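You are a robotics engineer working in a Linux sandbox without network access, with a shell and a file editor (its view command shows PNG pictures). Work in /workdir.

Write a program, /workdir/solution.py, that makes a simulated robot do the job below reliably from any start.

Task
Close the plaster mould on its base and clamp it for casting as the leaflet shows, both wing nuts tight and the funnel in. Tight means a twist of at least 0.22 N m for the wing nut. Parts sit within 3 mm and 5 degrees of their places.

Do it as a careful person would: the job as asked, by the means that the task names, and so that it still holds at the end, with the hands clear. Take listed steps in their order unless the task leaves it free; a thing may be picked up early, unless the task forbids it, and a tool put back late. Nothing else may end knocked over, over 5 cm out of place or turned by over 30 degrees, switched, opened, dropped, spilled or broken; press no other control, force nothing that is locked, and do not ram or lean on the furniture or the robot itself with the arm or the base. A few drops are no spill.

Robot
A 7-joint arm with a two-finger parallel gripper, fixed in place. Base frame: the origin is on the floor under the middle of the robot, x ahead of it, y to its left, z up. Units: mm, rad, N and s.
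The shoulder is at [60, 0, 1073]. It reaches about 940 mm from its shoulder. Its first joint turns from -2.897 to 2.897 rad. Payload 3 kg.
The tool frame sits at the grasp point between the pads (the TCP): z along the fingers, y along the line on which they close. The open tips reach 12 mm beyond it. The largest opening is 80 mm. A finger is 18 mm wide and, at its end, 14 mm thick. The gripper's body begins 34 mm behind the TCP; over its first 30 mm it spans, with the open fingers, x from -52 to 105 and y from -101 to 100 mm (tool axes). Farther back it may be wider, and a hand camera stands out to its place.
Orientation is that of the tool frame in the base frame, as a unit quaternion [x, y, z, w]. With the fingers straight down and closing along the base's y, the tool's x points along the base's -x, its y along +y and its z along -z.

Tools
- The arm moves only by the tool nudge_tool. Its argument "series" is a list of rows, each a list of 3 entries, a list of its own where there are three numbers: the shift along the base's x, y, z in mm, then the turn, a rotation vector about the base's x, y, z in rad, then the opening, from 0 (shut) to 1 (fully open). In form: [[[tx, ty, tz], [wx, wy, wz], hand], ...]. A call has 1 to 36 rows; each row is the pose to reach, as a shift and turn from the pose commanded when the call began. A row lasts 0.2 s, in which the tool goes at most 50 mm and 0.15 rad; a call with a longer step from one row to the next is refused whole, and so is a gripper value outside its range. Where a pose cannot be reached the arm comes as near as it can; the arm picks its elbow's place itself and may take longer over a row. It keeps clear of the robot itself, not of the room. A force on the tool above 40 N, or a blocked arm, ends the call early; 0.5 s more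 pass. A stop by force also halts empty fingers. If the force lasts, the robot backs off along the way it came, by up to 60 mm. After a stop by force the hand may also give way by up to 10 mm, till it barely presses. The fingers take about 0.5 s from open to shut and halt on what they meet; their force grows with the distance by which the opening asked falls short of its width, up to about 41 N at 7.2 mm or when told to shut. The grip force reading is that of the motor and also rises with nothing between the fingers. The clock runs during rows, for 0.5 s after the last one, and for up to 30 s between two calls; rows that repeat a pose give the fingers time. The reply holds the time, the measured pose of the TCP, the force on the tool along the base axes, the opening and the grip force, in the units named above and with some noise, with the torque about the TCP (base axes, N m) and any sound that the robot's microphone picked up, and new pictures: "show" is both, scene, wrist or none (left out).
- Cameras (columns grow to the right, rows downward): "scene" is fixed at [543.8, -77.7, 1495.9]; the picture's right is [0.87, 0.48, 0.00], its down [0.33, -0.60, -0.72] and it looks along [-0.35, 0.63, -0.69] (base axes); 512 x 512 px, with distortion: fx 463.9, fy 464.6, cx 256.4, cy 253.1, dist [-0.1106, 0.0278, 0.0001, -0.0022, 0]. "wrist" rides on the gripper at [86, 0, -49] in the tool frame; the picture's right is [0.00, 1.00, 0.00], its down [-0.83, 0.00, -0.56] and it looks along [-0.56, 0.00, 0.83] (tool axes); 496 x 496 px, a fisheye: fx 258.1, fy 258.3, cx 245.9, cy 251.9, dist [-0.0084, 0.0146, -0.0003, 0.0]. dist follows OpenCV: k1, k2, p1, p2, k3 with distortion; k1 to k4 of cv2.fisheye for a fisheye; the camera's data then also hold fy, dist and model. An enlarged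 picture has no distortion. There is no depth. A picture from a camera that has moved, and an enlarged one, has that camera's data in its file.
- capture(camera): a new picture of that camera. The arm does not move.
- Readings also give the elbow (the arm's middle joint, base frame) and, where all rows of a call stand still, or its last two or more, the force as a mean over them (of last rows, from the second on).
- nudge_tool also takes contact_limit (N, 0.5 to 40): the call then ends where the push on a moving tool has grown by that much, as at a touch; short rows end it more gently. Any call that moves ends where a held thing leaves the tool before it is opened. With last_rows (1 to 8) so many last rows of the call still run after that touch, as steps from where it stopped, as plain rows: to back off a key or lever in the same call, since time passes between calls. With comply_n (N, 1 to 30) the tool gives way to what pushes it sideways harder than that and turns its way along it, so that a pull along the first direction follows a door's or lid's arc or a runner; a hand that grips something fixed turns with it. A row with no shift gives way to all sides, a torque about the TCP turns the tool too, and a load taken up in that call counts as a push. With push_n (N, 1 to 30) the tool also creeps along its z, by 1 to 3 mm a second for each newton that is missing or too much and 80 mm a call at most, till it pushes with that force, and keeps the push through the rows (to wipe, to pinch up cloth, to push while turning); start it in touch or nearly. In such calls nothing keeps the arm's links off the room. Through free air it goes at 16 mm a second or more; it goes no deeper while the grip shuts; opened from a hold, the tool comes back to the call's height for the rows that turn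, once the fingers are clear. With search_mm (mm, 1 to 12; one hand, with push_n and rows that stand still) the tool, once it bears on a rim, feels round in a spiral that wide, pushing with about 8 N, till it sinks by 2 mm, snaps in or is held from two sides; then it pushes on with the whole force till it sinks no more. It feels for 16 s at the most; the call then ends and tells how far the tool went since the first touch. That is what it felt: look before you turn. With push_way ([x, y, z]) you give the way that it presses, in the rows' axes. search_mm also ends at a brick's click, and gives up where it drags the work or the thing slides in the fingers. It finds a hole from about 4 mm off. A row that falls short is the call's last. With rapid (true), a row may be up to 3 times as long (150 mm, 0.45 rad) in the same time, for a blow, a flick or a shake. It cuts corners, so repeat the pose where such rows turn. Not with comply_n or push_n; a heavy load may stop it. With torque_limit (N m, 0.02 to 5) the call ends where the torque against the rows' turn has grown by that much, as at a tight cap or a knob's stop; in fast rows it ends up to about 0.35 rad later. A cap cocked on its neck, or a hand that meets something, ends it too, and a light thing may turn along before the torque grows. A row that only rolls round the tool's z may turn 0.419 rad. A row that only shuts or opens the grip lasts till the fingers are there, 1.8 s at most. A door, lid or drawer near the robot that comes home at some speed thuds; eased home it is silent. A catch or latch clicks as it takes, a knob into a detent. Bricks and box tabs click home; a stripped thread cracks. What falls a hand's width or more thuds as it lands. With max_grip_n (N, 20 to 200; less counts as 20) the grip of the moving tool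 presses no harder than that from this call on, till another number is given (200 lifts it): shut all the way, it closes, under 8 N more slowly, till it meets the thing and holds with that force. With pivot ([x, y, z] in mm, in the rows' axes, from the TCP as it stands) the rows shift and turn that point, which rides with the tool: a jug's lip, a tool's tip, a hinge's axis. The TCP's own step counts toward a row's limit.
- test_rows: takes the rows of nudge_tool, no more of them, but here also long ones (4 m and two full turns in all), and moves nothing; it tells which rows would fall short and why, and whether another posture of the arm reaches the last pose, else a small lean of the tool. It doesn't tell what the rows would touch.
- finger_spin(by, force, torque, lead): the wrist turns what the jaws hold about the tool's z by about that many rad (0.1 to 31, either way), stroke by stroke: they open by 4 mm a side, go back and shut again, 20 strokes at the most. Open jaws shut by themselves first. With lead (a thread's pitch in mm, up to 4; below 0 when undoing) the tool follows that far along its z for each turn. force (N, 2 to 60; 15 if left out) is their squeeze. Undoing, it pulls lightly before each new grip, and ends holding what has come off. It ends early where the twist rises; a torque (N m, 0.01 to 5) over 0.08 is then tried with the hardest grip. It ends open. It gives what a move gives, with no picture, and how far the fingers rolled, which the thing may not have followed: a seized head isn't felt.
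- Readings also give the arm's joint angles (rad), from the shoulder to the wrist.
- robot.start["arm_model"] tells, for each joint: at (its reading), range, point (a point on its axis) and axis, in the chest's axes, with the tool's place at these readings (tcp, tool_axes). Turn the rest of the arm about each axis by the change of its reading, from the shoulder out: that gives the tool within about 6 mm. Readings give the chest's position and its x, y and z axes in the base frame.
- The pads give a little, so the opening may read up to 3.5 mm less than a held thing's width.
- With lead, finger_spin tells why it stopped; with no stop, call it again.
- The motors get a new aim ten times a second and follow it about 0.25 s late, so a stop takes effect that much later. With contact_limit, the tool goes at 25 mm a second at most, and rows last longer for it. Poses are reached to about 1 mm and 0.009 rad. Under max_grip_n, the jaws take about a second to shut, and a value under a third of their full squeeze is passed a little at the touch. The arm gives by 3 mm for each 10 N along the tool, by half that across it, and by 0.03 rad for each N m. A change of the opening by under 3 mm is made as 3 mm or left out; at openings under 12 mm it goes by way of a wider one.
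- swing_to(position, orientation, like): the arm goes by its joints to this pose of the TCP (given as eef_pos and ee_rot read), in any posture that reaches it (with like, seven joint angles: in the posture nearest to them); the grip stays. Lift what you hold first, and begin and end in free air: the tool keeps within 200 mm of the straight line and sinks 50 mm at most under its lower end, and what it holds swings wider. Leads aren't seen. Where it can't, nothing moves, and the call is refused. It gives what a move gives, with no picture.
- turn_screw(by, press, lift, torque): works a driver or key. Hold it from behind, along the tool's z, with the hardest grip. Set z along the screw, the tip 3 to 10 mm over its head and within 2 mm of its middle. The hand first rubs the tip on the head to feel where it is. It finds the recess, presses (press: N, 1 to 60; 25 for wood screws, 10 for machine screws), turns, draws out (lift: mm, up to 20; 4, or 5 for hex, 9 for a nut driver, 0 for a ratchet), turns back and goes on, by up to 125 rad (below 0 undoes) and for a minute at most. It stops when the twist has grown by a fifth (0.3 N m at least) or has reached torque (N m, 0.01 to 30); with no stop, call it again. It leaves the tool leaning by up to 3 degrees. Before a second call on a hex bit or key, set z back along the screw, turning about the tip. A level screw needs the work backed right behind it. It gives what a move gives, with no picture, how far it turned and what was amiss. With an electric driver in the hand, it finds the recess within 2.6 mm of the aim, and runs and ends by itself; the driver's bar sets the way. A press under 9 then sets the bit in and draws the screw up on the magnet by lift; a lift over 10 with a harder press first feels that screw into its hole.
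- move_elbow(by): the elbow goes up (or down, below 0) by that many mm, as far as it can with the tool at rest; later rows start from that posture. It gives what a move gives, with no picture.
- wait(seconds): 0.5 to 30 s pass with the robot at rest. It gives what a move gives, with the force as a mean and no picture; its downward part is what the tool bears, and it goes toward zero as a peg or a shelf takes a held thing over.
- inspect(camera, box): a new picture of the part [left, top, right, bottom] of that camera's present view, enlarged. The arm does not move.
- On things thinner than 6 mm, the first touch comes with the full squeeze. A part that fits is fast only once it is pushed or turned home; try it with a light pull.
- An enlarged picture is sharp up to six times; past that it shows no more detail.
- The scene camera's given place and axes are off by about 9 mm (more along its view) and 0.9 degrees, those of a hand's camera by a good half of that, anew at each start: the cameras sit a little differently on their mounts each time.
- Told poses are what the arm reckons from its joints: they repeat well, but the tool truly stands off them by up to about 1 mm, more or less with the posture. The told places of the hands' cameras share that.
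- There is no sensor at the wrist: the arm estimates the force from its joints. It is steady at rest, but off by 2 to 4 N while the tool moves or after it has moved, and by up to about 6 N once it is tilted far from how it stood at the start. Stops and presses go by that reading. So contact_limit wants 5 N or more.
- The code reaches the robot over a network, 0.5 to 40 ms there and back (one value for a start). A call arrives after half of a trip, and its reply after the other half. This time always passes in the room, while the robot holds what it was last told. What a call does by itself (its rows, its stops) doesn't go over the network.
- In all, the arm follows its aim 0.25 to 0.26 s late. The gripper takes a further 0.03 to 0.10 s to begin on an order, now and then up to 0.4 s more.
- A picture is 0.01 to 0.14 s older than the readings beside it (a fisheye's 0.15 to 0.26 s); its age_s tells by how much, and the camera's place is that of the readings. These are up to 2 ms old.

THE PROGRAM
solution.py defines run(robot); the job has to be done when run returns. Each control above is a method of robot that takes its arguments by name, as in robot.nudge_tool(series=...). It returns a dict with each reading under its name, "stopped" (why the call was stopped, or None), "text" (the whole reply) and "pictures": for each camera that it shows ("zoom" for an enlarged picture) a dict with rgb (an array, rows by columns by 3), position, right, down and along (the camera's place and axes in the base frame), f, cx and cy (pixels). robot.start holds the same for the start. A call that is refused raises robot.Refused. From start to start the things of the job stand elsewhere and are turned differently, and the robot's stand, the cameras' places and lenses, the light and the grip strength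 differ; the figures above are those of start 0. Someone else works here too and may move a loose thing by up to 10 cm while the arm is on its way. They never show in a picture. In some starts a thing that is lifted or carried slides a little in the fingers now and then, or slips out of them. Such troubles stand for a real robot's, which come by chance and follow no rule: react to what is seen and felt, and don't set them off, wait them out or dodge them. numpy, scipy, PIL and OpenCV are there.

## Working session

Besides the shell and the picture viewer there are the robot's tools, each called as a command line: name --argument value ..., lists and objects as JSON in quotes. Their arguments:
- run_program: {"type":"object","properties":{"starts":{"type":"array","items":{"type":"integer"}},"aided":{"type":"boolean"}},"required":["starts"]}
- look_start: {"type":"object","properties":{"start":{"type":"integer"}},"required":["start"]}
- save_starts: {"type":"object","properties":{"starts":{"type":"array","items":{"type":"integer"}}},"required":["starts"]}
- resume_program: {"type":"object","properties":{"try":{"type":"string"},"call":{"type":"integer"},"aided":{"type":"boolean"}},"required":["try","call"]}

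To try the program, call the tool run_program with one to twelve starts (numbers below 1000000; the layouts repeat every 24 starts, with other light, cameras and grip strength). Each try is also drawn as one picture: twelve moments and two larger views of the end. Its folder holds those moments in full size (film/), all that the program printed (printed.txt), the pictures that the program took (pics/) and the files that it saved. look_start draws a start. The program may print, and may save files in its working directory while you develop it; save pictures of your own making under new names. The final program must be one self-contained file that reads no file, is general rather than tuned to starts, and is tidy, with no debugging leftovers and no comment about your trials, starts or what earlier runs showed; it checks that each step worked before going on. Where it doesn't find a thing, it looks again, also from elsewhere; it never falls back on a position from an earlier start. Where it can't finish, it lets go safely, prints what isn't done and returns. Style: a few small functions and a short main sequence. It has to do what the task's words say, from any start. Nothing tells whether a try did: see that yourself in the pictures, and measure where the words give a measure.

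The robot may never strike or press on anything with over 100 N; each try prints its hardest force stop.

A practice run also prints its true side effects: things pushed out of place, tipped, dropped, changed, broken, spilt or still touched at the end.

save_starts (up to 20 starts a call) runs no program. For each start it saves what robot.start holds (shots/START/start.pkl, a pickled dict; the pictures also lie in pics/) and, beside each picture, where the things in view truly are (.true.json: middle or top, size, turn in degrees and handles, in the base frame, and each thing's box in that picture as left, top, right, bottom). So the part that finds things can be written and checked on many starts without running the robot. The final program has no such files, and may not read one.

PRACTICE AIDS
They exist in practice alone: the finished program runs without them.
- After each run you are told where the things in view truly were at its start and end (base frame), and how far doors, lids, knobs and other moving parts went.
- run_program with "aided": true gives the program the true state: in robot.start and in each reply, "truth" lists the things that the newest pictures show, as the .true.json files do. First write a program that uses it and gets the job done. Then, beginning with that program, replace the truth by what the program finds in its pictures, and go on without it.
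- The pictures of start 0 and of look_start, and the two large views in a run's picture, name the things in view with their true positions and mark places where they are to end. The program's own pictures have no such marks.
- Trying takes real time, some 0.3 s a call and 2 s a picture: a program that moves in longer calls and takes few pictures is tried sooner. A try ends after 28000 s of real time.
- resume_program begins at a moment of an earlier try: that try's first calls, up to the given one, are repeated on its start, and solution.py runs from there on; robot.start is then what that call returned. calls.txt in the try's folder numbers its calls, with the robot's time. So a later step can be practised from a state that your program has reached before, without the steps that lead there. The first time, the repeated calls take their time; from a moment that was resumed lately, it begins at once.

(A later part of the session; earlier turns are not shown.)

```bash
cd /workdir && ls -la . src runs runs/007_start0 | head -100 && cat src/a_geom.py src/c_view.py src/d_arm.py
```

```text
.:
total 92
drwxr-xr-x  8 agent agent  4096 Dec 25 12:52 .
drwxr-xr-x 22 root  root   4096 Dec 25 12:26 ..
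-rw-r--r--  1 agent agent   256 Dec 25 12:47 C1.npy
-rw-r--r--  1 agent agent  2710 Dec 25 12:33 base_dev.py
-rw-r--r--  1 agent agent   603 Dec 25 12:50 devlog.py
-rw-r--r--  1 agent agent  2133 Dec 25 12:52 dims.py
-rw-r--r--  1 agent agent  1495 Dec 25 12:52 dv.py
-rw-r--r--  1 agent agent  1161 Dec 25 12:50 e1.py
-rw-r--r--  1 agent agent   541 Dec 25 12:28 mont.py
drwxr-xr-x  2 agent agent  4096 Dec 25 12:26 pics
drwxr-xr-x 13 agent agent  4096 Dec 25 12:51 runs
drwxr-xr-x 14 agent agent  4096 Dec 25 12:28 shots
-rw-r--r--  1 agent agent 15171 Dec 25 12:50 solution.py
drwxr-xr-x  2 agent agent  4096 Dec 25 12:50 src
drwxr-xr-x  3 agent agent  4096 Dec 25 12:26 start0
-rw-r--r--  1 agent agent   365 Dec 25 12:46 t1.py
-rw-r--r--  1 agent agent  1104 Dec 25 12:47 t2.py
-rw-r--r--  1 agent agent  2563 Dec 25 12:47 t3.py
-rw-r--r--  1 agent agent  2082 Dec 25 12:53 t4.py
drwxr-xr-x  2 agent agent  4096 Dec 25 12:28 v

runs:
total 52
drwxr-xr-x 13 agent agent 4096 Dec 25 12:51 .
drwxr-xr-x  8 agent agent 4096 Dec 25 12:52 ..
drwxr-xr-x  4 agent agent 4096 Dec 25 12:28 002_start0
drwxr-xr-x  4 agent agent 4096 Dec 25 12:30 003_start1
drwxr-xr-x  4 agent agent 4096 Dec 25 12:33 004_start1
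drwxr-xr-x  4 agent agent 4096 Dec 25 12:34 005_start1
drwxr-xr-x  4 agent agent 4096 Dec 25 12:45 006_start1
drwxr-xr-x  4 agent agent 4096 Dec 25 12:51 007_start0
drwxr-xr-x  4 agent agent 4096 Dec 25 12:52 007_start1
drwxr-xr-x  4 agent agent 4096 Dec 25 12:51 007_start3
drwxr-xr-x  4 agent agent 4096 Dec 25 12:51 007_start5
drwxr-xr-x  4 agent agent 4096 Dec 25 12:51 007_start7
drwxr-xr-x  4 agent agent 4096 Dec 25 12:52 007_start8

runs/007_start0:
total 1120
drwxr-xr-x  4 agent agent    4096 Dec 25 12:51 .
drwxr-xr-x 13 agent agent    4096 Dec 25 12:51 ..
-rw-r--r--  1 agent agent     488 Jan  1  1970 calls.txt
drwxr-xr-x  2 agent agent    4096 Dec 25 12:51 film
-rw-r--r--  1 agent agent 1016977 Jan  1  1970 film.png
-rw-r--r--  1 agent agent   83807 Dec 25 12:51 log.pkl
drwxr-xr-x  2 agent agent    4096 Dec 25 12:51 pics
-rw-r--r--  1 agent agent     525 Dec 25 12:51 printed.txt
-rw-r--r--  1 agent agent   15171 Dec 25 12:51 solution.py

src:
total 28
drwxr-xr-x 2 agent agent 4096 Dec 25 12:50 .
drwxr-xr-x 8 agent agent 4096 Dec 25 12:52 ..
-rw-r--r-- 1 agent agent 4886 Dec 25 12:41 a_geom.py
-rw-r--r-- 1 agent agent 5540 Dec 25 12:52 c_view.py
-rw-r--r-- 1 agent agent 2962 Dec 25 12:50 d_arm.py
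"""Closes the plaster mould on its base and clamps it, in the order of the leaflet.

Every part has a small solid model. Its edges are matched with those in the pictures, on the
table, in the fingers and on the mould, and each step is checked before the next one begins.
Units are mm, rad and N; a pose is a 4 x 4 matrix.
"""
import cv2
import numpy as np
from numpy.linalg import inv, norm
from scipy.spatial.transform import Rotation

DEG = np.pi / 180


class Trouble(Exception):
    """A step did not work."""


# ---------------------------------------------------------------- poses

def pose(x=0.0, y=0.0, z=0.0, rx=0.0, ry=0.0, rz=0.0):
    T = np.eye(4)
    T[:3, :3] = Rotation.from_rotvec([rx, ry, rz]).as_matrix()
    T[:3, 3] = x, y, z
    return T


def apply(T, points):
    return np.asarray(points, float) @ T[:3, :3].T + T[:3, 3]


def turn_of(T):
    return Rotation.from_matrix(T[:3, :3]).as_rotvec()


def heading(T):
    return np.arctan2(T[1, 0], T[0, 0])


def unit(v):
    return v / np.maximum(norm(v, axis=-1, keepdims=True), 1e-9)


# ---------------------------------------------------------------- solid models

def line(a, b):
    """Points along a straight edge, each with its direction."""
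    a, b = np.array(a, float), np.array(b, float)
    n = max(2, int(norm(b - a) / (2 + norm(b - a) / 60)))
    points = a + (np.arange(n)[:, None] + 0.5) / n * (b - a)
    return np.hstack([points, np.tile(unit(b - a), (n, 1))])


class Box:
    def __init__(self, x, y, z):
        self.low, self.high = np.array([x, y, z], float).T

    def depth(self, P):
        return np.minimum(P - self.low, self.high - P).min(-1)

    def creases(self):
        corners = [np.where([i & 1, i & 2, i & 4], self.high, self.low) for i in range(8)]
        return np.vstack([line(corners[i], corners[i | k]) for i in range(8) for k in (1, 2, 4) if not i & k])

    def outline(self, eye):
        return []


class Round:
    """A body of revolution about an upright axis; its profile is a list of (z, radius)."""

    def __init__(self, *profile, x=0.0):
        self.z, self.r = np.array(profile, float).T
        self.x = x

    def depth(self, P):
        side = np.interp(P[..., 2], self.z, self.r) - np.hypot(P[..., 0] - self.x, P[..., 1])
        return np.minimum(side, np.minimum(P[..., 2] - self.z[0], self.z[-1] - P[..., 2]))

    def creases(self):
        a = [np.linspace(0, 2 * np.pi, int(16 + 2 * r), endpoint=False) + 0.04 for r in self.r]
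        return np.vstack([np.c_[self.x + r * np.cos(t), r * np.sin(t), z + 0 * t, -np.sin(t), np.cos(t), 0 * t]
                          for z, r, t in zip(self.z, self.r, a)])

    def outline(self, eye):
        lines, away = [], np.hypot(eye[0] - self.x, eye[1])
        for z0, r0, z1, r1 in zip(self.z, self.r, self.z[1:], self.r[1:]):
            cos = (r0 + (eye[2] - z0) * (r1 - r0) / max(z1 - z0, 1e-6)) / max(away, 1e-6)
            if z1 - z0 > 3 and abs(cos) < 0.95:
                for t in np.arctan2(eye[1], eye[0] - self.x) + np.array([1, -1]) * np.arccos(cos):
                    lines.append(line(*[[self.x + r * np.cos(t), r * np.sin(t), z] for z, r in ((z0, r0), (z1, r1))]))
        return lines


class Shape:
    """Solids less holes, with the edges that a picture can show."""

    def __init__(self, solids, holes=(), drawn=()):
        self.solids, self.holes = solids, holes
        edges = np.vstack([s.creases() for s in (*solids, *holes)])
        u = unit(np.cross(edges[:, 3:], [0.48, 0.6, 0.64]))
        v = np.cross(edges[:, 3:], u)
        share = np.mean([self.depth(edges[:, :3] + 0.4 * (np.cos(t) * u + np.sin(t) * v)) > 0
                         for t in np.arange(36) * 10 * DEG], axis=0)
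        self.creases = np.vstack([edges[(abs(share - 0.5) > 0.07) & (abs(share - 0.5) < 0.42)], *drawn])
        self.low, self.high = self.creases[:, :3].min(0), self.creases[:, :3].max(0)

    def depth(self, P):
        """How far inside the points lie; below 0 outside."""
        inside = np.max([s.depth(P) for s in self.solids], axis=0)
        return np.min([inside] + [-h.depth(P) for h in self.holes], axis=0)

    def edges(self, eye):
        return np.vstack([self.creases] + [e for s in self.solids for e in s.outline(eye)])

    def hides(self, eye, points, slack=0.0):
        """Which of the points it hides from the eye."""
        ray = eye - points
        ray = np.where(abs(ray) < 1e-6, 1e-6, ray)
        ends = np.sort([(self.low - slack - 0.5 - points) / ray, (self.high + slack + 0.5 - points) / ray], axis=0)
        first, last = np.maximum(ends[0].max(1), 0), np.minimum(ends[1].min(1), 1)
        hidden = first < last
        t = first[hidden, None] + (last - first)[hidden, None] * np.linspace(0.02, 1, 40) ** 1.5
        hidden[hidden] = (self.depth(points[hidden, None] + t[..., None] * ray[hidden, None]) > 0.2 - slack).any(1)
        return hidden


# ---------------------------------------------------------------- pictures

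class View:
    """A picture, its camera's pose, and the things known to be in the way as (shape, pose)."""

    def __init__(self, picture, camera, blockers=()):
        self.data, self.camera, self.blockers = picture, camera, list(blockers)
        self.image = picture["rgb"].astype(np.float32)
        grain = self.image - cv2.GaussianBlur(self.image, (0, 0), 1.5)
        self.grain = float(np.clip(np.percentile(abs(grain[::3, ::3]), 45), 0.5, 3))

    def pixels(self, P):
        """Pixels of points given in the camera's axes."""
        return project(self.data, P)

    def sample(self, image, pixels):
        x, y = np.moveaxis(pixels.astype(np.float32), -1, 0)
        return cv2.remap(image, x, y, cv2.INTER_LINEAR, borderMode=cv2.BORDER_REPLICATE)

    def shows(self, P):
        size = np.array(self.image.shape[1::-1])
        return (abs(self.pixels(P) - size / 2) < size / 2 - 4).all(-1) & (P[..., 2] > 0.4 * norm(P, axis=-1))

    def visible_edges(self, shape, T):
        """The edge points of a shape, at the pose T in the camera's axes, that this picture shows."""
        eye = inv(T)[:3, 3]
        edges = shape.edges(eye)
        edges = edges[self.shows(apply(T, edges[:, :3]))]
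        edges = edges[~shape.hides(eye, edges[:, :3])]
        for other, where in self.blockers:
            to_other = inv(where) @ self.camera
            edges = edges[~other.hides(to_other[:3, 3], apply(to_other @ T, edges[:, :3]), slack=0.8)]
        return edges

    def match(self, edges, T, reach):
        """For each edge point: the picture's edge near it, the normal, mm per pixel, and how clear it is."""
        P = apply(T, edges[:, :3])
        at = self.pixels(P)
        along = self.pixels(P + edges[:, 3:] @ T[:3, :3].T) - at
        normal = unit(along)[:, ::-1] * [1, -1]
        across = unit(np.cross(P, edges[:, 3:] @ T[:3, :3].T))
        scale = 1 / np.maximum(abs(((self.pixels(P + across) - at) * normal).sum(1)), 1e-3)
        span = np.clip(reach / scale, 1.5, 60)
        steps = np.arange(-int(span.max()) - 5, int(span.max()) + 6)
        strip = np.mean([self.sample(self.image, (at + k * along)[:, None] + steps[:, None] * normal[:, None])
                         for k in np.linspace(-1.2, 1.2, 7)], axis=0)
        slope = strip[:, 5:-3] - strip[:, 3:-5]
        sharp = np.minimum(norm(slope, axis=2), norm(slope - (strip[:, 8:] - strip[:, 6:-2]
                                                              + strip[:, 2:-6] - strip[:, :-8]) / 2, axis=2))
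        slope, steps = norm(slope, axis=2), steps[5:-5]
        left, mid, right = slope[:, :-2], slope[:, 1:-1], slope[:, 2:]
        clear = sharp[:, 1:-1] ** 2 / (sharp[:, 1:-1] ** 2 + (5 * self.grain) ** 2) * ((mid >= left) & (mid > right))
        merit = clear * (1 + 0.1 * np.log1p(mid)) * np.maximum(1 - (steps / (span[:, None] + 1)) ** 2, 0)
        i = np.arange(len(P)), merit.argmax(1)
        shift = steps[i[1]] + (right[i] - left[i]) / np.maximum(2 * (2 * mid[i] - left[i] - right[i]), 1e-3) * (merit[i] > 0)
        return at + shift[:, None] * normal, normal, scale, clear[i] * (merit[i] > 0)


def project(camera, P):
    x, y, z = np.moveaxis(P, -1, 0)
    k = camera.get("dist", np.zeros(5))
    if camera.get("model") == "fisheye":
        r = np.maximum(np.hypot(x, y), 1e-9)
        t = np.arctan2(r, z)
        gain = t * np.polyval([k[3], k[2], k[1], k[0], 1], t * t) / r
        a, b = x * gain, y * gain
    else:
        x, y = x / np.maximum(z, 1), y / np.maximum(z, 1)
        r2 = x * x + y * y
        gain = np.polyval([k[4], k[1], k[0], 1], np.minimum(r2, 2))
        a = x * gain + 2 * k[2] * x * y + k[3] * (r2 + 2 * x * x)
        b = y * gain + 2 * k[3] * x * y + k[2] * (r2 + 2 * y * y)
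    return np.stack([camera["f"] * a + camera["cx"], camera.get("fy", camera["f"]) * b + camera["cy"]], -1)


def fit(links, spread, reaches=(6, 4, 3, 2, 1.2, 0.8)):
    """Finds the numbers x that lay the models' edges on those of the pictures.

    A link is (view, shape, function of x that gives the shape's pose in the camera's axes);
    spread tells how far from 0 each number is expected. Returns x and the share of edges found.
    """
    spread = np.array(spread, float)
    x, support = np.zeros(len(spread)), 0.0
    for reach in reaches:
        terms = []
        for view, shape, where in links:
            edges = view.visible_edges(shape, where(x))
            if len(edges) > 5:
                terms.append((view, where, edges[:, :3], *view.match(edges, where(x), reach)))
        if not terms:
            return x, 0.0
        scale, clear = (np.concatenate([t[i] for t in terms]) for i in (5, 6))

        def misses(x):
            return np.concatenate([((view.pixels(apply(where(x), P)) - at) * normal).sum(1)
                                   for view, where, P, at, normal, *_ in terms]) * scale

        J = np.array([misses(x + 1e-3 * s) - misses(x) for s in np.diag(spread)]).T / 1e-3
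        start, step = misses(x), np.zeros(len(x))
        for width in (1.0, 0.6, 0.4, 0.3, 0.25):
            miss = start + J @ step
            weight = clear / (1 + (miss / (width * reach + 0.3 * scale)) ** 2) ** 2 / (0.3 * reach + 0.3 + scale) ** 2
            step -= np.linalg.solve(J.T * weight @ J + np.eye(len(x)), J.T * weight @ miss + x / spread + step)
        x = x + step * spread
        support = np.mean(clear * np.exp(-((start + J @ step) / (0.4 + 0.7 * scale)) ** 2))
    return x, support


# ---------------------------------------------------------------- the arm

DOWN = pose(rx=np.pi)


def tool_at(point, towards, pitch=0.0):
    """Fingers down at a point, the camera's side turned to a heading; a pitch below 0 lowers the camera."""
    return pose(*point, rz=towards) @ DOWN @ pose(ry=pitch)


class Arm:
    def __init__(self, robot):
        self.robot = robot
        self.take(robot.start)
        self.aim, self.opening = self.pose, min(robot.start["gripper_width"], 80)
        self.shoulder = np.add(robot.start["chest position"], robot.start["arm_model"]["point"][1])

    def take(self, reply):
        self.reply, self.width = reply, reply["gripper_width"]
        self.pose = pose(*reply["eef_pos"], *Rotation.from_quat(reply["ee_rot"]).as_rotvec())

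    def posture(self, T):
        """For a pose of the tool: the reach to spare, and the wrist's twist from 'camera towards the elbow'."""
        flange = T[:3, 3] - 207 * T[:3, 2]
        x, y, z = (self.shoulder - flange) @ T[:3, :3]
        span = np.hypot(np.hypot(x, y) - 88, z)
        rise = np.sqrt(max(360 ** 2 - span ** 2 / 4, 0))
        x, y, _ = ((self.shoulder - flange) / 2 + [0, 0, rise]) @ T[:3, :3]
        return 712 - span, (np.arctan2(y, x) + 135 * DEG) % (2 * np.pi) - 135 * DEG

    def reaches(self, T):
        spare, twist = self.posture(T)
        return spare > 0 and -106 * DEG < twist < 196 * DEG

    def path(self, start, end, step, turn_step=0.13):
        """Poses along a straight line, turning the way that the wrist allows."""
        def bearing(T):
            return np.arctan2(*(T[:2, 3] - self.shoulder[:2])[::-1]) + self.posture(T)[1]
        swing = bearing(end) - bearing(start)
        rest = turn_of(pose(rz=-swing) @ end @ inv(start))
        swing += rest[2]
        rest = turn_of(pose(rz=-swing) @ end @ inv(start))
        shift = end[:3, 3] - start[:3, 3]
        n = int(max(norm(shift) / step, (abs(swing) + norm(rest)) / turn_step)) + 1
        return [pose(*start[:3, 3] + s * shift, rz=s * swing) @ pose(0, 0, 0, *s * rest) @ pose(0, 0, 0, *turn_of(start))
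                for s in np.arange(1, n + 1) / n]

    def follow(self, poses, **limits):
        """Moves through the poses; tells whether it got to the last one."""
        for i in range(0, len(poses), 36):
            rows = [[(T[:3, 3] - self.aim[:3, 3]).tolist(), turn_of(T @ inv(self.aim)).tolist(), float(self.opening) / 80]
                    for T in poses[i:i + 36]]
            self.take(self.robot.nudge_tool(series=rows, **limits))
            self.aim = self.pose if self.reply["stopped"] else poses[i:i + 36][-1]
            if self.reply["stopped"]:
                return False
        return True

    def move(self, target, step=40, **limits):
        return self.follow(self.path(self.aim, target, step) + [target], **limits)

    def jaws(self, opening, **limits):
        self.opening = opening
        self.follow([self.aim] * 2, **limits)
```

```bash
cd /workdir && cat devlog.py dv.py dims.py mont.py solution.py | head -500
```

```text
class Logged:
    def __init__(s, robot):
        s._r = robot; s.start = robot.start; s.Refused = robot.Refused; s.log = [('start', {}, robot.start)]
    def __getattr__(s, name):
        f = getattr(s._r, name)
        def g(**k):
            r = f(**k); s.log.append((name, k, r)); return r
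        return g
    def save(s):
        import pickle
        out = []
        for n, k, r in s.log:
            r = dict(r)
            r['pictures'] = {c: {**p, 'rgb': None} for c, p in (r.get('pictures') or {}).items()}
            out.append((n, k, r))
        pickle.dump(out, open('log.pkl', 'wb'))
import pickle, sys, numpy as np, cv2
from PIL import Image
np.set_printoptions(precision=2,suppress=True,linewidth=160)
def draw(view, items, scale=1):
    im=view.data['rgb'].copy()
    if scale!=1: im=cv2.resize(im,None,fx=scale,fy=scale,interpolation=cv2.INTER_CUBIC)
    for shape,T in items:
        Tc=np.linalg.inv(view.camera)@T
        e=view.visible_edges(shape,Tc)
        for u,v in (view.pixels(e[:,:3]@Tc[:3,:3].T+Tc[:3,3])+.5)*scale-.5:
            cv2.circle(im,(int(round(u*16)),int(round(v*16))),14,(255,0,255),-1,cv2.LINE_AA,4)
    return im
def sheet(ims,cols,path,scale=1):
    h=max(i.shape[0] for i in ims);w=max(i.shape[1] for i in ims)
    M=np.zeros((h*((len(ims)+cols-1)//cols),w*cols,3),np.uint8)
    for k,i in enumerate(ims): M[k//cols*h:k//cols*h+i.shape[0],k%cols*w:k%cols*w+i.shape[1]]=i
    if scale!=1: M=cv2.resize(M,None,fx=scale,fy=scale,interpolation=cv2.INTER_AREA)
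    Image.fromarray(M).save(path)
import glob
def load(run):
    """log entries with their pictures put back"""
    L=pickle.load(open(f'runs/{run}/log.pkl','rb'))
    files=sorted(glob.glob(f'runs/{run}/pics/*.png'),key=lambda f:(int(f.split('/')[-1].split('_')[0]),f))
    i=0; last=None
    for n,k,r in L:
        if 'eef_pos' in r: last=r
        r['last']=last
        for c in sorted(r['pictures']):
            assert c in files[i],(c,files[i])
            r['pictures'][c]['rgb']=np.array(Image.open(files[i]).convert('RGB')); r['pictures'][c]['file']=files[i]; i+=1
    return L
exec(open('src/a_geom.py').read()+open('src/c_view.py').read())
from dv import *
from scipy.spatial import cKDTree
def told(pic):
    T=np.eye(4); T[:3,:3]=Rotation.from_matrix(np.c_[pic['right'],pic['down'],pic['along']]).as_matrix(); T[:3,3]=pic['position']; return T
def fitdims(make, dims, links, spread, reaches=(4,3,2,1.5,1,.7,.5,.5), verbose=True):
    """dims: {name:(value,sd)}"""
    names=list(dims); d0=np.array([dims[n][0] for n in names],float); sd=np.array([dims[n][1] for n in names],float)
    spread=np.array(spread,float); x=np.zeros(len(spread)); d=d0.copy()
    for reach in reaches:
        sh=make(**dict(zip(names,d))); per=[]
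        for i in range(len(d)):
            e=d.copy(); e[i]+=.02; per.append(make(**dict(zip(names,e))))
        Js,rs,ws=[],[],[]; sup=[]
        for view,where in links:
            T=where(x); E=view.visible_edges(sh,T)
            if len(E)<5: continue
            at,n,sc,cl=view.match(E,T,reach)
            f=lambda T,P:((view.pixels(apply(T,P))-at)*n).sum(1)*sc
            r=f(T,E[:,:3]); cols=[(f(where(x+1e-3*s),E[:,:3])-r)/1e-3 for s in np.diag(spread)]
            for p,s in zip(per,sd):
                Q=p.edges(inv(T)[:3,3]); i=cKDTree(Q).query(E)[1]; D=Q[i,:3]-E[:,:3]; D-=E[:,3:]*(D*E[:,3:]).sum(1,keepdims=True)
                D[norm(D,axis=1)>.06]=0
                cols.append((f(T,E[:,:3]+D)-r)/.02*s)
            Js.append(np.array(cols).T); rs.append(r); ws.append(np.c_[cl,sc])
        J=np.vstack(Js); r=np.concatenate(rs); cl,sc=np.vstack(ws).T
        cur=np.r_[x/spread,(d-d0)/sd]; step=np.zeros(len(cur))
        for width in (1,.6,.4,.3,.25):
            m=r+J@step; w=cl/(1+(m/(width*reach+.3*sc))**2)**2/(.3*reach+.3+sc)**2
            H=J.T*w@J+np.eye(len(cur)); step-=np.linalg.solve(H,J.T*w@m+cur+step)
        x=x+step[:len(x)]*spread; d=d+step[len(x):]*sd
    C=np.sqrt(np.diag(inv(H)))
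    m=r+J@step
    if verbose: print('  ',' '.join(f'{n}={v:.2f}±{c*s:.2f}' for n,v,c,s in zip(names,d,C[len(x):],sd)),'| med miss %.3f sup %.2f'%(np.median(abs(m[cl>.5])),np.mean(cl*np.exp(-(m/(.4+.7*sc))**2))))
    return x,make(**dict(zip(names,d)))
import sys
from PIL import Image
def mont(files, out, cols=2, scale=1.0):
    ims=[Image.open(f).convert('RGB') for f in files]
    if scale!=1: ims=[i.resize((int(i.width*scale),int(i.height*scale)),Image.LANCZOS) for i in ims]
    w=max(i.width for i in ims);h=max(i.height for i in ims)
    rows=(len(ims)+cols-1)//cols
    M=Image.new('RGB',(w*cols,h*rows))
    for k,i in enumerate(ims): M.paste(i,((k%cols)*w,(k//cols)*h))
    M.save(out)
if __name__=='__main__':
    mont(sys.argv[4:],sys.argv[1],int(sys.argv[2]),float(sys.argv[3]))
"""Closes the plaster mould on its base and clamps it, in the order of the leaflet.

Every part has a small solid model. Its edges are matched with those in the pictures, on the
table, in the fingers and on the mould, and each step is checked before the next one begins.
Units are mm, rad and N; a pose is a 4 x 4 matrix.
"""
import cv2
import numpy as np
from numpy.linalg import inv, norm
from scipy.spatial.transform import Rotation

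DEG = np.pi / 180


class Trouble(Exception):
    """A step did not work."""


# ---------------------------------------------------------------- poses

def pose(x=0.0, y=0.0, z=0.0, rx=0.0, ry=0.0, rz=0.0):
    T = np.eye(4)
    T[:3, :3] = Rotation.from_rotvec([rx, ry, rz]).as_matrix()
    T[:3, 3] = x, y, z
    return T


def apply(T, points):
    return np.asarray(points, float) @ T[:3, :3].T + T[:3, 3]


def turn_of(T):
    return Rotation.from_matrix(T[:3, :3]).as_rotvec()


def heading(T):
    return np.arctan2(T[1, 0], T[0, 0])


def unit(v):
    return v / np.maximum(norm(v, axis=-1, keepdims=True), 1e-9)


# ---------------------------------------------------------------- solid models

def line(a, b):
    """Points along a straight edge, each with its direction."""
    a, b = np.array(a, float), np.array(b, float)
    n = max(2, int(norm(b - a) / (2 + norm(b - a) / 60)))
    points = a + (np.arange(n)[:, None] + 0.5) / n * (b - a)
    return np.hstack([points, np.tile(unit(b - a), (n, 1))])


class Box:
    def __init__(self, x, y, z):
        self.low, self.high = np.array([x, y, z], float).T

    def depth(self, P):
        return np.minimum(P - self.low, self.high - P).min(-1)

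    def creases(self):
        corners = [np.where([i & 1, i & 2, i & 4], self.high, self.low) for i in range(8)]
        return np.vstack([line(corners[i], corners[i | k]) for i in range(8) for k in (1, 2, 4) if not i & k])

    def outline(self, eye):
        return []


class Round:
    """A body of revolution about an upright axis; its profile is a list of (z, radius)."""

    def __init__(self, *profile, x=0.0):
        self.z, self.r = np.array(profile, float).T
        self.x = x

    def depth(self, P):
        side = np.interp(P[..., 2], self.z, self.r) - np.hypot(P[..., 0] - self.x, P[..., 1])
        return np.minimum(side, np.minimum(P[..., 2] - self.z[0], self.z[-1] - P[..., 2]))

    def creases(self):
        a = [np.linspace(0, 2 * np.pi, int(16 + 2 * r), endpoint=False) + 0.04 for r in self.r]
        return np.vstack([np.c_[self.x + r * np.cos(t), r * np.sin(t), z + 0 * t, -np.sin(t), np.cos(t), 0 * t]
                          for z, r, t in zip(self.z, self.r, a)])

    def outline(self, eye):
        lines, away = [], np.hypot(eye[0] - self.x, eye[1])
        for z0, r0, z1, r1 in zip(self.z, self.r, self.z[1:], self.r[1:]):
            cos = (r0 + (eye[2] - z0) * (r1 - r0) / max(z1 - z0, 1e-6)) / max(away, 1e-6)
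            if z1 - z0 > 3 and abs(cos) < 0.95:
                for t in np.arctan2(eye[1], eye[0] - self.x) + np.array([1, -1]) * np.arccos(cos):
                    lines.append(line(*[[self.x + r * np.cos(t), r * np.sin(t), z] for z, r in ((z0, r0), (z1, r1))]))
        return lines


class Shape:
    """Solids less holes, with the edges that a picture can show."""

    def __init__(self, solids, holes=(), drawn=()):
        self.solids, self.holes = solids, holes
        edges = np.vstack([s.creases() for s in (*solids, *holes)])
        u = unit(np.cross(edges[:, 3:], [0.48, 0.6, 0.64]))
        v = np.cross(edges[:, 3:], u)
        share = np.mean([self.depth(edges[:, :3] + 0.4 * (np.cos(t) * u + np.sin(t) * v)) > 0
                         for t in np.arange(36) * 10 * DEG], axis=0)
        self.creases = np.vstack([edges[(abs(share - 0.5) > 0.07) & (abs(share - 0.5) < 0.42)], *drawn])
        self.low, self.high = self.creases[:, :3].min(0), self.creases[:, :3].max(0)

    def depth(self, P):
        """How far inside the points lie; below 0 outside."""
        inside = np.max([s.depth(P) for s in self.solids], axis=0)
        return np.min([inside] + [-h.depth(P) for h in self.holes], axis=0)

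    def edges(self, eye):
        return np.vstack([self.creases] + [e for s in self.solids for e in s.outline(eye)])

    def hides(self, eye, points, slack=0.0):
        """Which of the points it hides from the eye."""
        ray = eye - points
        ray = np.where(abs(ray) < 1e-6, 1e-6, ray)
        ends = np.sort([(self.low - slack - 0.5 - points) / ray, (self.high + slack + 0.5 - points) / ray], axis=0)
        first, last = np.maximum(ends[0].max(1), 0), np.minimum(ends[1].min(1), 1)
        hidden = first < last
        t = first[hidden, None] + (last - first)[hidden, None] * np.linspace(0.02, 1, 40) ** 1.5
        hidden[hidden] = (self.depth(points[hidden, None] + t[..., None] * ray[hidden, None]) > 0.2 - slack).any(1)
        return hidden


# ---------------------------------------------------------------- pictures

class View:
    """A picture, its camera's pose, and the things known to be in the way as (shape, pose)."""

    def __init__(self, picture, camera, blockers=()):
        self.data, self.camera, self.blockers = picture, camera, list(blockers)
        self.image = np.log(picture["rgb"].astype(np.float32) + 40) * 200
        grain = self.image - cv2.GaussianBlur(self.image, (0, 0), 1.5)
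        self.grain = float(np.clip(np.percentile(abs(grain[::3, ::3]), 45), 0.5, 3))

    def pixels(self, P):
        """Pixels of points given in the camera's axes."""
        return project(self.data, P)

    def sample(self, image, pixels):
        x, y = np.moveaxis(pixels.astype(np.float32), -1, 0)
        return cv2.remap(image, x, y, cv2.INTER_LINEAR, borderMode=cv2.BORDER_REPLICATE)

    def shows(self, P):
        size = np.array(self.image.shape[1::-1])
        return (abs(self.pixels(P) - size / 2) < size / 2 - 4).all(-1) & (P[..., 2] > 0.4 * norm(P, axis=-1))

    def visible_edges(self, shape, T):
        """The edge points of a shape, at the pose T in the camera's axes, that this picture shows."""
        eye = inv(T)[:3, 3]
        edges = shape.edges(eye)
        edges = edges[self.shows(apply(T, edges[:, :3]))]
        edges = edges[~shape.hides(eye, edges[:, :3])]
        for other, where in self.blockers:
            to_other = inv(where) @ self.camera
            edges = edges[~other.hides(to_other[:3, 3], apply(to_other @ T, edges[:, :3]), slack=0.8)]
        return edges

    def match(self, edges, T, reach):
        """For each edge point: the picture's edge near it, the normal, mm per pixel, and how clear it is."""
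        P = apply(T, edges[:, :3])
        at = self.pixels(P)
        along = self.pixels(P + edges[:, 3:] @ T[:3, :3].T) - at
        normal = unit(along)[:, ::-1] * [1, -1]
        across = unit(np.cross(P, edges[:, 3:] @ T[:3, :3].T))
        scale = 1 / np.maximum(abs(((self.pixels(P + across) - at) * normal).sum(1)), 1e-3)
        span = np.clip(reach / scale, 1.5, 60)
        steps = np.arange(-int(span.max()) - 5, int(span.max()) + 6)
        strip = np.mean([self.sample(self.image, (at + k * along)[:, None] + steps[:, None] * normal[:, None])
                         for k in np.linspace(-1.2, 1.2, 7)], axis=0)
        slope = strip[:, 5:-3] - strip[:, 3:-5]
        sharp = np.minimum(norm(slope, axis=2), norm(slope - (strip[:, 8:] - strip[:, 6:-2]
                                                              + strip[:, 2:-6] - strip[:, :-8]) / 2, axis=2))
        slope, steps = norm(slope, axis=2), steps[5:-5]
        left, mid, right = slope[:, :-2], slope[:, 1:-1], slope[:, 2:]
        clear = sharp[:, 1:-1] ** 2 / (sharp[:, 1:-1] ** 2 + (5 * self.grain) ** 2) * ((mid >= left) & (mid > right))
        merit = clear * (1 + 0.1 * np.log1p(mid)) * np.maximum(1 - (steps / (span[:, None] + 1)) ** 2, 0)
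        i = np.arange(len(P)), merit.argmax(1)
        shift = steps[i[1]] + (right[i] - left[i]) / np.maximum(2 * (2 * mid[i] - left[i] - right[i]), 1e-3) * (merit[i] > 0)
        return at + shift[:, None] * normal, normal, scale, clear[i] * (merit[i] > 0)


def project(camera, P):
    x, y, z = np.moveaxis(P, -1, 0)
    k = camera.get("dist", np.zeros(5))
    if camera.get("model") == "fisheye":
        r = np.maximum(np.hypot(x, y), 1e-9)
        t = np.arctan2(r, z)
        gain = t * np.polyval([k[3], k[2], k[1], k[0], 1], t * t) / r
        a, b = x * gain, y * gain
    else:
        x, y = x / np.maximum(z, 1), y / np.maximum(z, 1)
        r2 = x * x + y * y
        gain = np.polyval([k[4], k[1], k[0], 1], np.minimum(r2, 2))
        a = x * gain + 2 * k[2] * x * y + k[3] * (r2 + 2 * x * x)
        b = y * gain + 2 * k[3] * x * y + k[2] * (r2 + 2 * y * y)
    return np.stack([camera["f"] * a + camera["cx"], camera.get("fy", camera["f"]) * b + camera["cy"]], -1)


def fit(links, spread, reaches=(6, 4, 3, 2, 1.2, 0.8)):
    """Finds the numbers x that lay the models' edges on those of the pictures.

    A link is (view, shape, function of x that gives the shape's pose in the camera's axes);
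    spread tells how far from 0 each number is expected. Returns x and the share of edges found.
    """
    spread = np.array(spread, float)
    x, support = np.zeros(len(spread)), 0.0
    for reach in reaches:
        terms = []
        for view, shape, where in links:
            edges = view.visible_edges(shape, where(x))
            if len(edges) > 5:
                terms.append((view, where, edges[:, :3], *view.match(edges, where(x), reach)))
        if not terms:
            return x, 0.0
        scale, clear = (np.concatenate([t[i] for t in terms]) for i in (5, 6))

        def misses(x):
            return np.concatenate([((view.pixels(apply(where(x), P)) - at) * normal).sum(1)
                                   for view, where, P, at, normal, *_ in terms]) * scale

        J = np.array([misses(x + 1e-3 * s) - misses(x) for s in np.diag(spread)]).T / 1e-3
        start, step = misses(x), np.zeros(len(x))
        for width in (1.0, 0.6, 0.4, 0.3, 0.25):
            miss = start + J @ step
            weight = clear / (1 + (miss / (width * reach + 0.3 * scale)) ** 2) ** 2 / (0.3 * reach + 0.3 + scale) ** 2
            step -= np.linalg.solve(J.T * weight @ J + np.eye(len(x)), J.T * weight @ miss + x / spread + step)
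        x = x + step * spread
        support = np.mean(clear * np.exp(-((start + J @ step) / (0.4 + 0.7 * scale)) ** 2))
    return x, support


# ---------------------------------------------------------------- the arm

DOWN = pose(rx=np.pi)


def tool_at(point, towards, pitch=0.0):
    """Fingers down at a point, the camera's side turned to a heading; a pitch below 0 lowers the camera."""
    return pose(*point, rz=towards) @ DOWN @ pose(ry=pitch)


class Arm:
    def __init__(self, robot):
        self.robot = robot
        self.take(robot.start)
        self.aim, self.opening = self.pose, min(robot.start["gripper_width"], 80)
        self.shoulder = np.add(robot.start["chest position"], robot.start["arm_model"]["point"][1])

    def take(self, reply):
        self.reply, self.width = reply, reply["gripper_width"]
        self.pose = pose(*reply["eef_pos"], *Rotation.from_quat(reply["ee_rot"]).as_rotvec())

    def posture(self, T):
        """For a pose of the tool: the reach to spare, and the wrist's twist from 'camera towards the elbow'."""
        flange = T[:3, 3] - 207 * T[:3, 2]
        x, y, z = (self.shoulder - flange) @ T[:3, :3]
        span = np.hypot(np.hypot(x, y) - 88, z)
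        rise = np.sqrt(max(360 ** 2 - span ** 2 / 4, 0))
        x, y, _ = ((self.shoulder - flange) / 2 + [0, 0, rise]) @ T[:3, :3]
        return 712 - span, (np.arctan2(y, x) + 135 * DEG) % (2 * np.pi) - 135 * DEG

    def reaches(self, T):
        spare, twist = self.posture(T)
        return spare > 0 and -106 * DEG < twist < 196 * DEG

    def path(self, start, end, step, turn_step=0.13):
        """Poses along a straight line, turning the way that the wrist allows."""
        def bearing(T):
            return np.arctan2(*(T[:2, 3] - self.shoulder[:2])[::-1]) + self.posture(T)[1]
        swing = bearing(end) - bearing(start)
        rest = turn_of(pose(rz=-swing) @ end @ inv(start))
        swing += rest[2]
        rest = turn_of(pose(rz=-swing) @ end @ inv(start))
        shift = end[:3, 3] - start[:3, 3]
        n = int(max(norm(shift) / step, (abs(swing) + norm(rest)) / turn_step)) + 1
        return [pose(*start[:3, 3] + s * shift, rz=s * swing) @ pose(0, 0, 0, *s * rest) @ pose(0, 0, 0, *turn_of(start))
                for s in np.arange(1, n + 1) / n]

    def follow(self, poses, **limits):
        """Moves through the poses; tells whether it got to the last one."""
        for i in range(0, len(poses), 36):
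            rows = [[(T[:3, 3] - self.aim[:3, 3]).tolist(), turn_of(T @ inv(self.aim)).tolist(), float(self.opening) / 80]
                    for T in poses[i:i + 36]]
            self.take(self.robot.nudge_tool(series=rows, **limits))
            self.aim = self.pose if self.reply["stopped"] else poses[i:i + 36][-1]
            if self.reply["stopped"]:
                return False
        return True

    def move(self, target, step=40, **limits):
        return self.follow(self.path(self.aim, target, step) + [target], **limits)

    def jaws(self, opening, **limits):
        self.opening = opening
        self.follow([self.aim] * 2, **limits)


class Logged:
    def __init__(s, robot):
        s._r = robot; s.start = robot.start; s.Refused = robot.Refused; s.log = [('start', {}, robot.start)]
    def __getattr__(s, name):
        f = getattr(s._r, name)
        def g(**k):
            r = f(**k); s.log.append((name, k, r)); return r
        return g
    def save(s):
        import pickle
        out = []
        for n, k, r in s.log:
            r = dict(r)
            r['pictures'] = {c: {**p, 'rgb': None} for c, p in (r.get('pictures') or {}).items()}
            out.append((n, k, r))
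        pickle.dump(out, open('log.pkl', 'wb'))
def run(robot):
    robot=Logged(robot); A=Arm(robot)
    T=[t for t in robot.start['truth'] if t['name']=='casting base']
    if not T:
        A.move(tool_at([350,400,1080],225*DEG)); T=[t for t in robot.capture(camera='wrist')['truth'] if t['name']=='casting base']
    B=pose(*T[0]['centre'][:2],765,rz=T[0]['yaw']*DEG)
    def cap():
        r=robot.capture(camera='wrist'); q=A.reply['joint angles']; s,t=A.posture(A.pose)
        print('q7 %.2f est %.2f spare %.0f q4 %.2f'%(q[6],-t,s,q[3]),'err',(A.pose[:3,3]-A.aim[:3,3]).round(1),(turn_of(A.pose@inv(A.aim))*1000).round(),A.reply['stopped'])
    A.move(pose(z=max(0,1050-A.pose[2,3]))@A.pose)
    A.move(B@tool_at([0,-30,300],-90*DEG)); cap()
    for x in(-250,250):
        A.move(B@tool_at([x,-60,280],-90*DEG)); cap()
    for h,p in((-150,10),(-90,-20),(0,15),(80,0)):
        A.move(B@tool_at([0,0,60],h*DEG,p*DEG)@pose(50,0,-165)); cap()
        robot.inspect(camera='wrist',box=[126,100,366,340])
    A.move(B@tool_at([0,-30,250],-90*DEG)); A.jaws(40)
    robot.inspect(camera='wrist',box=[156,265,336,445]); 
    A.jaws(20); robot.inspect(camera='wrist',box=[186,295,306,415])
    robot.save()
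```

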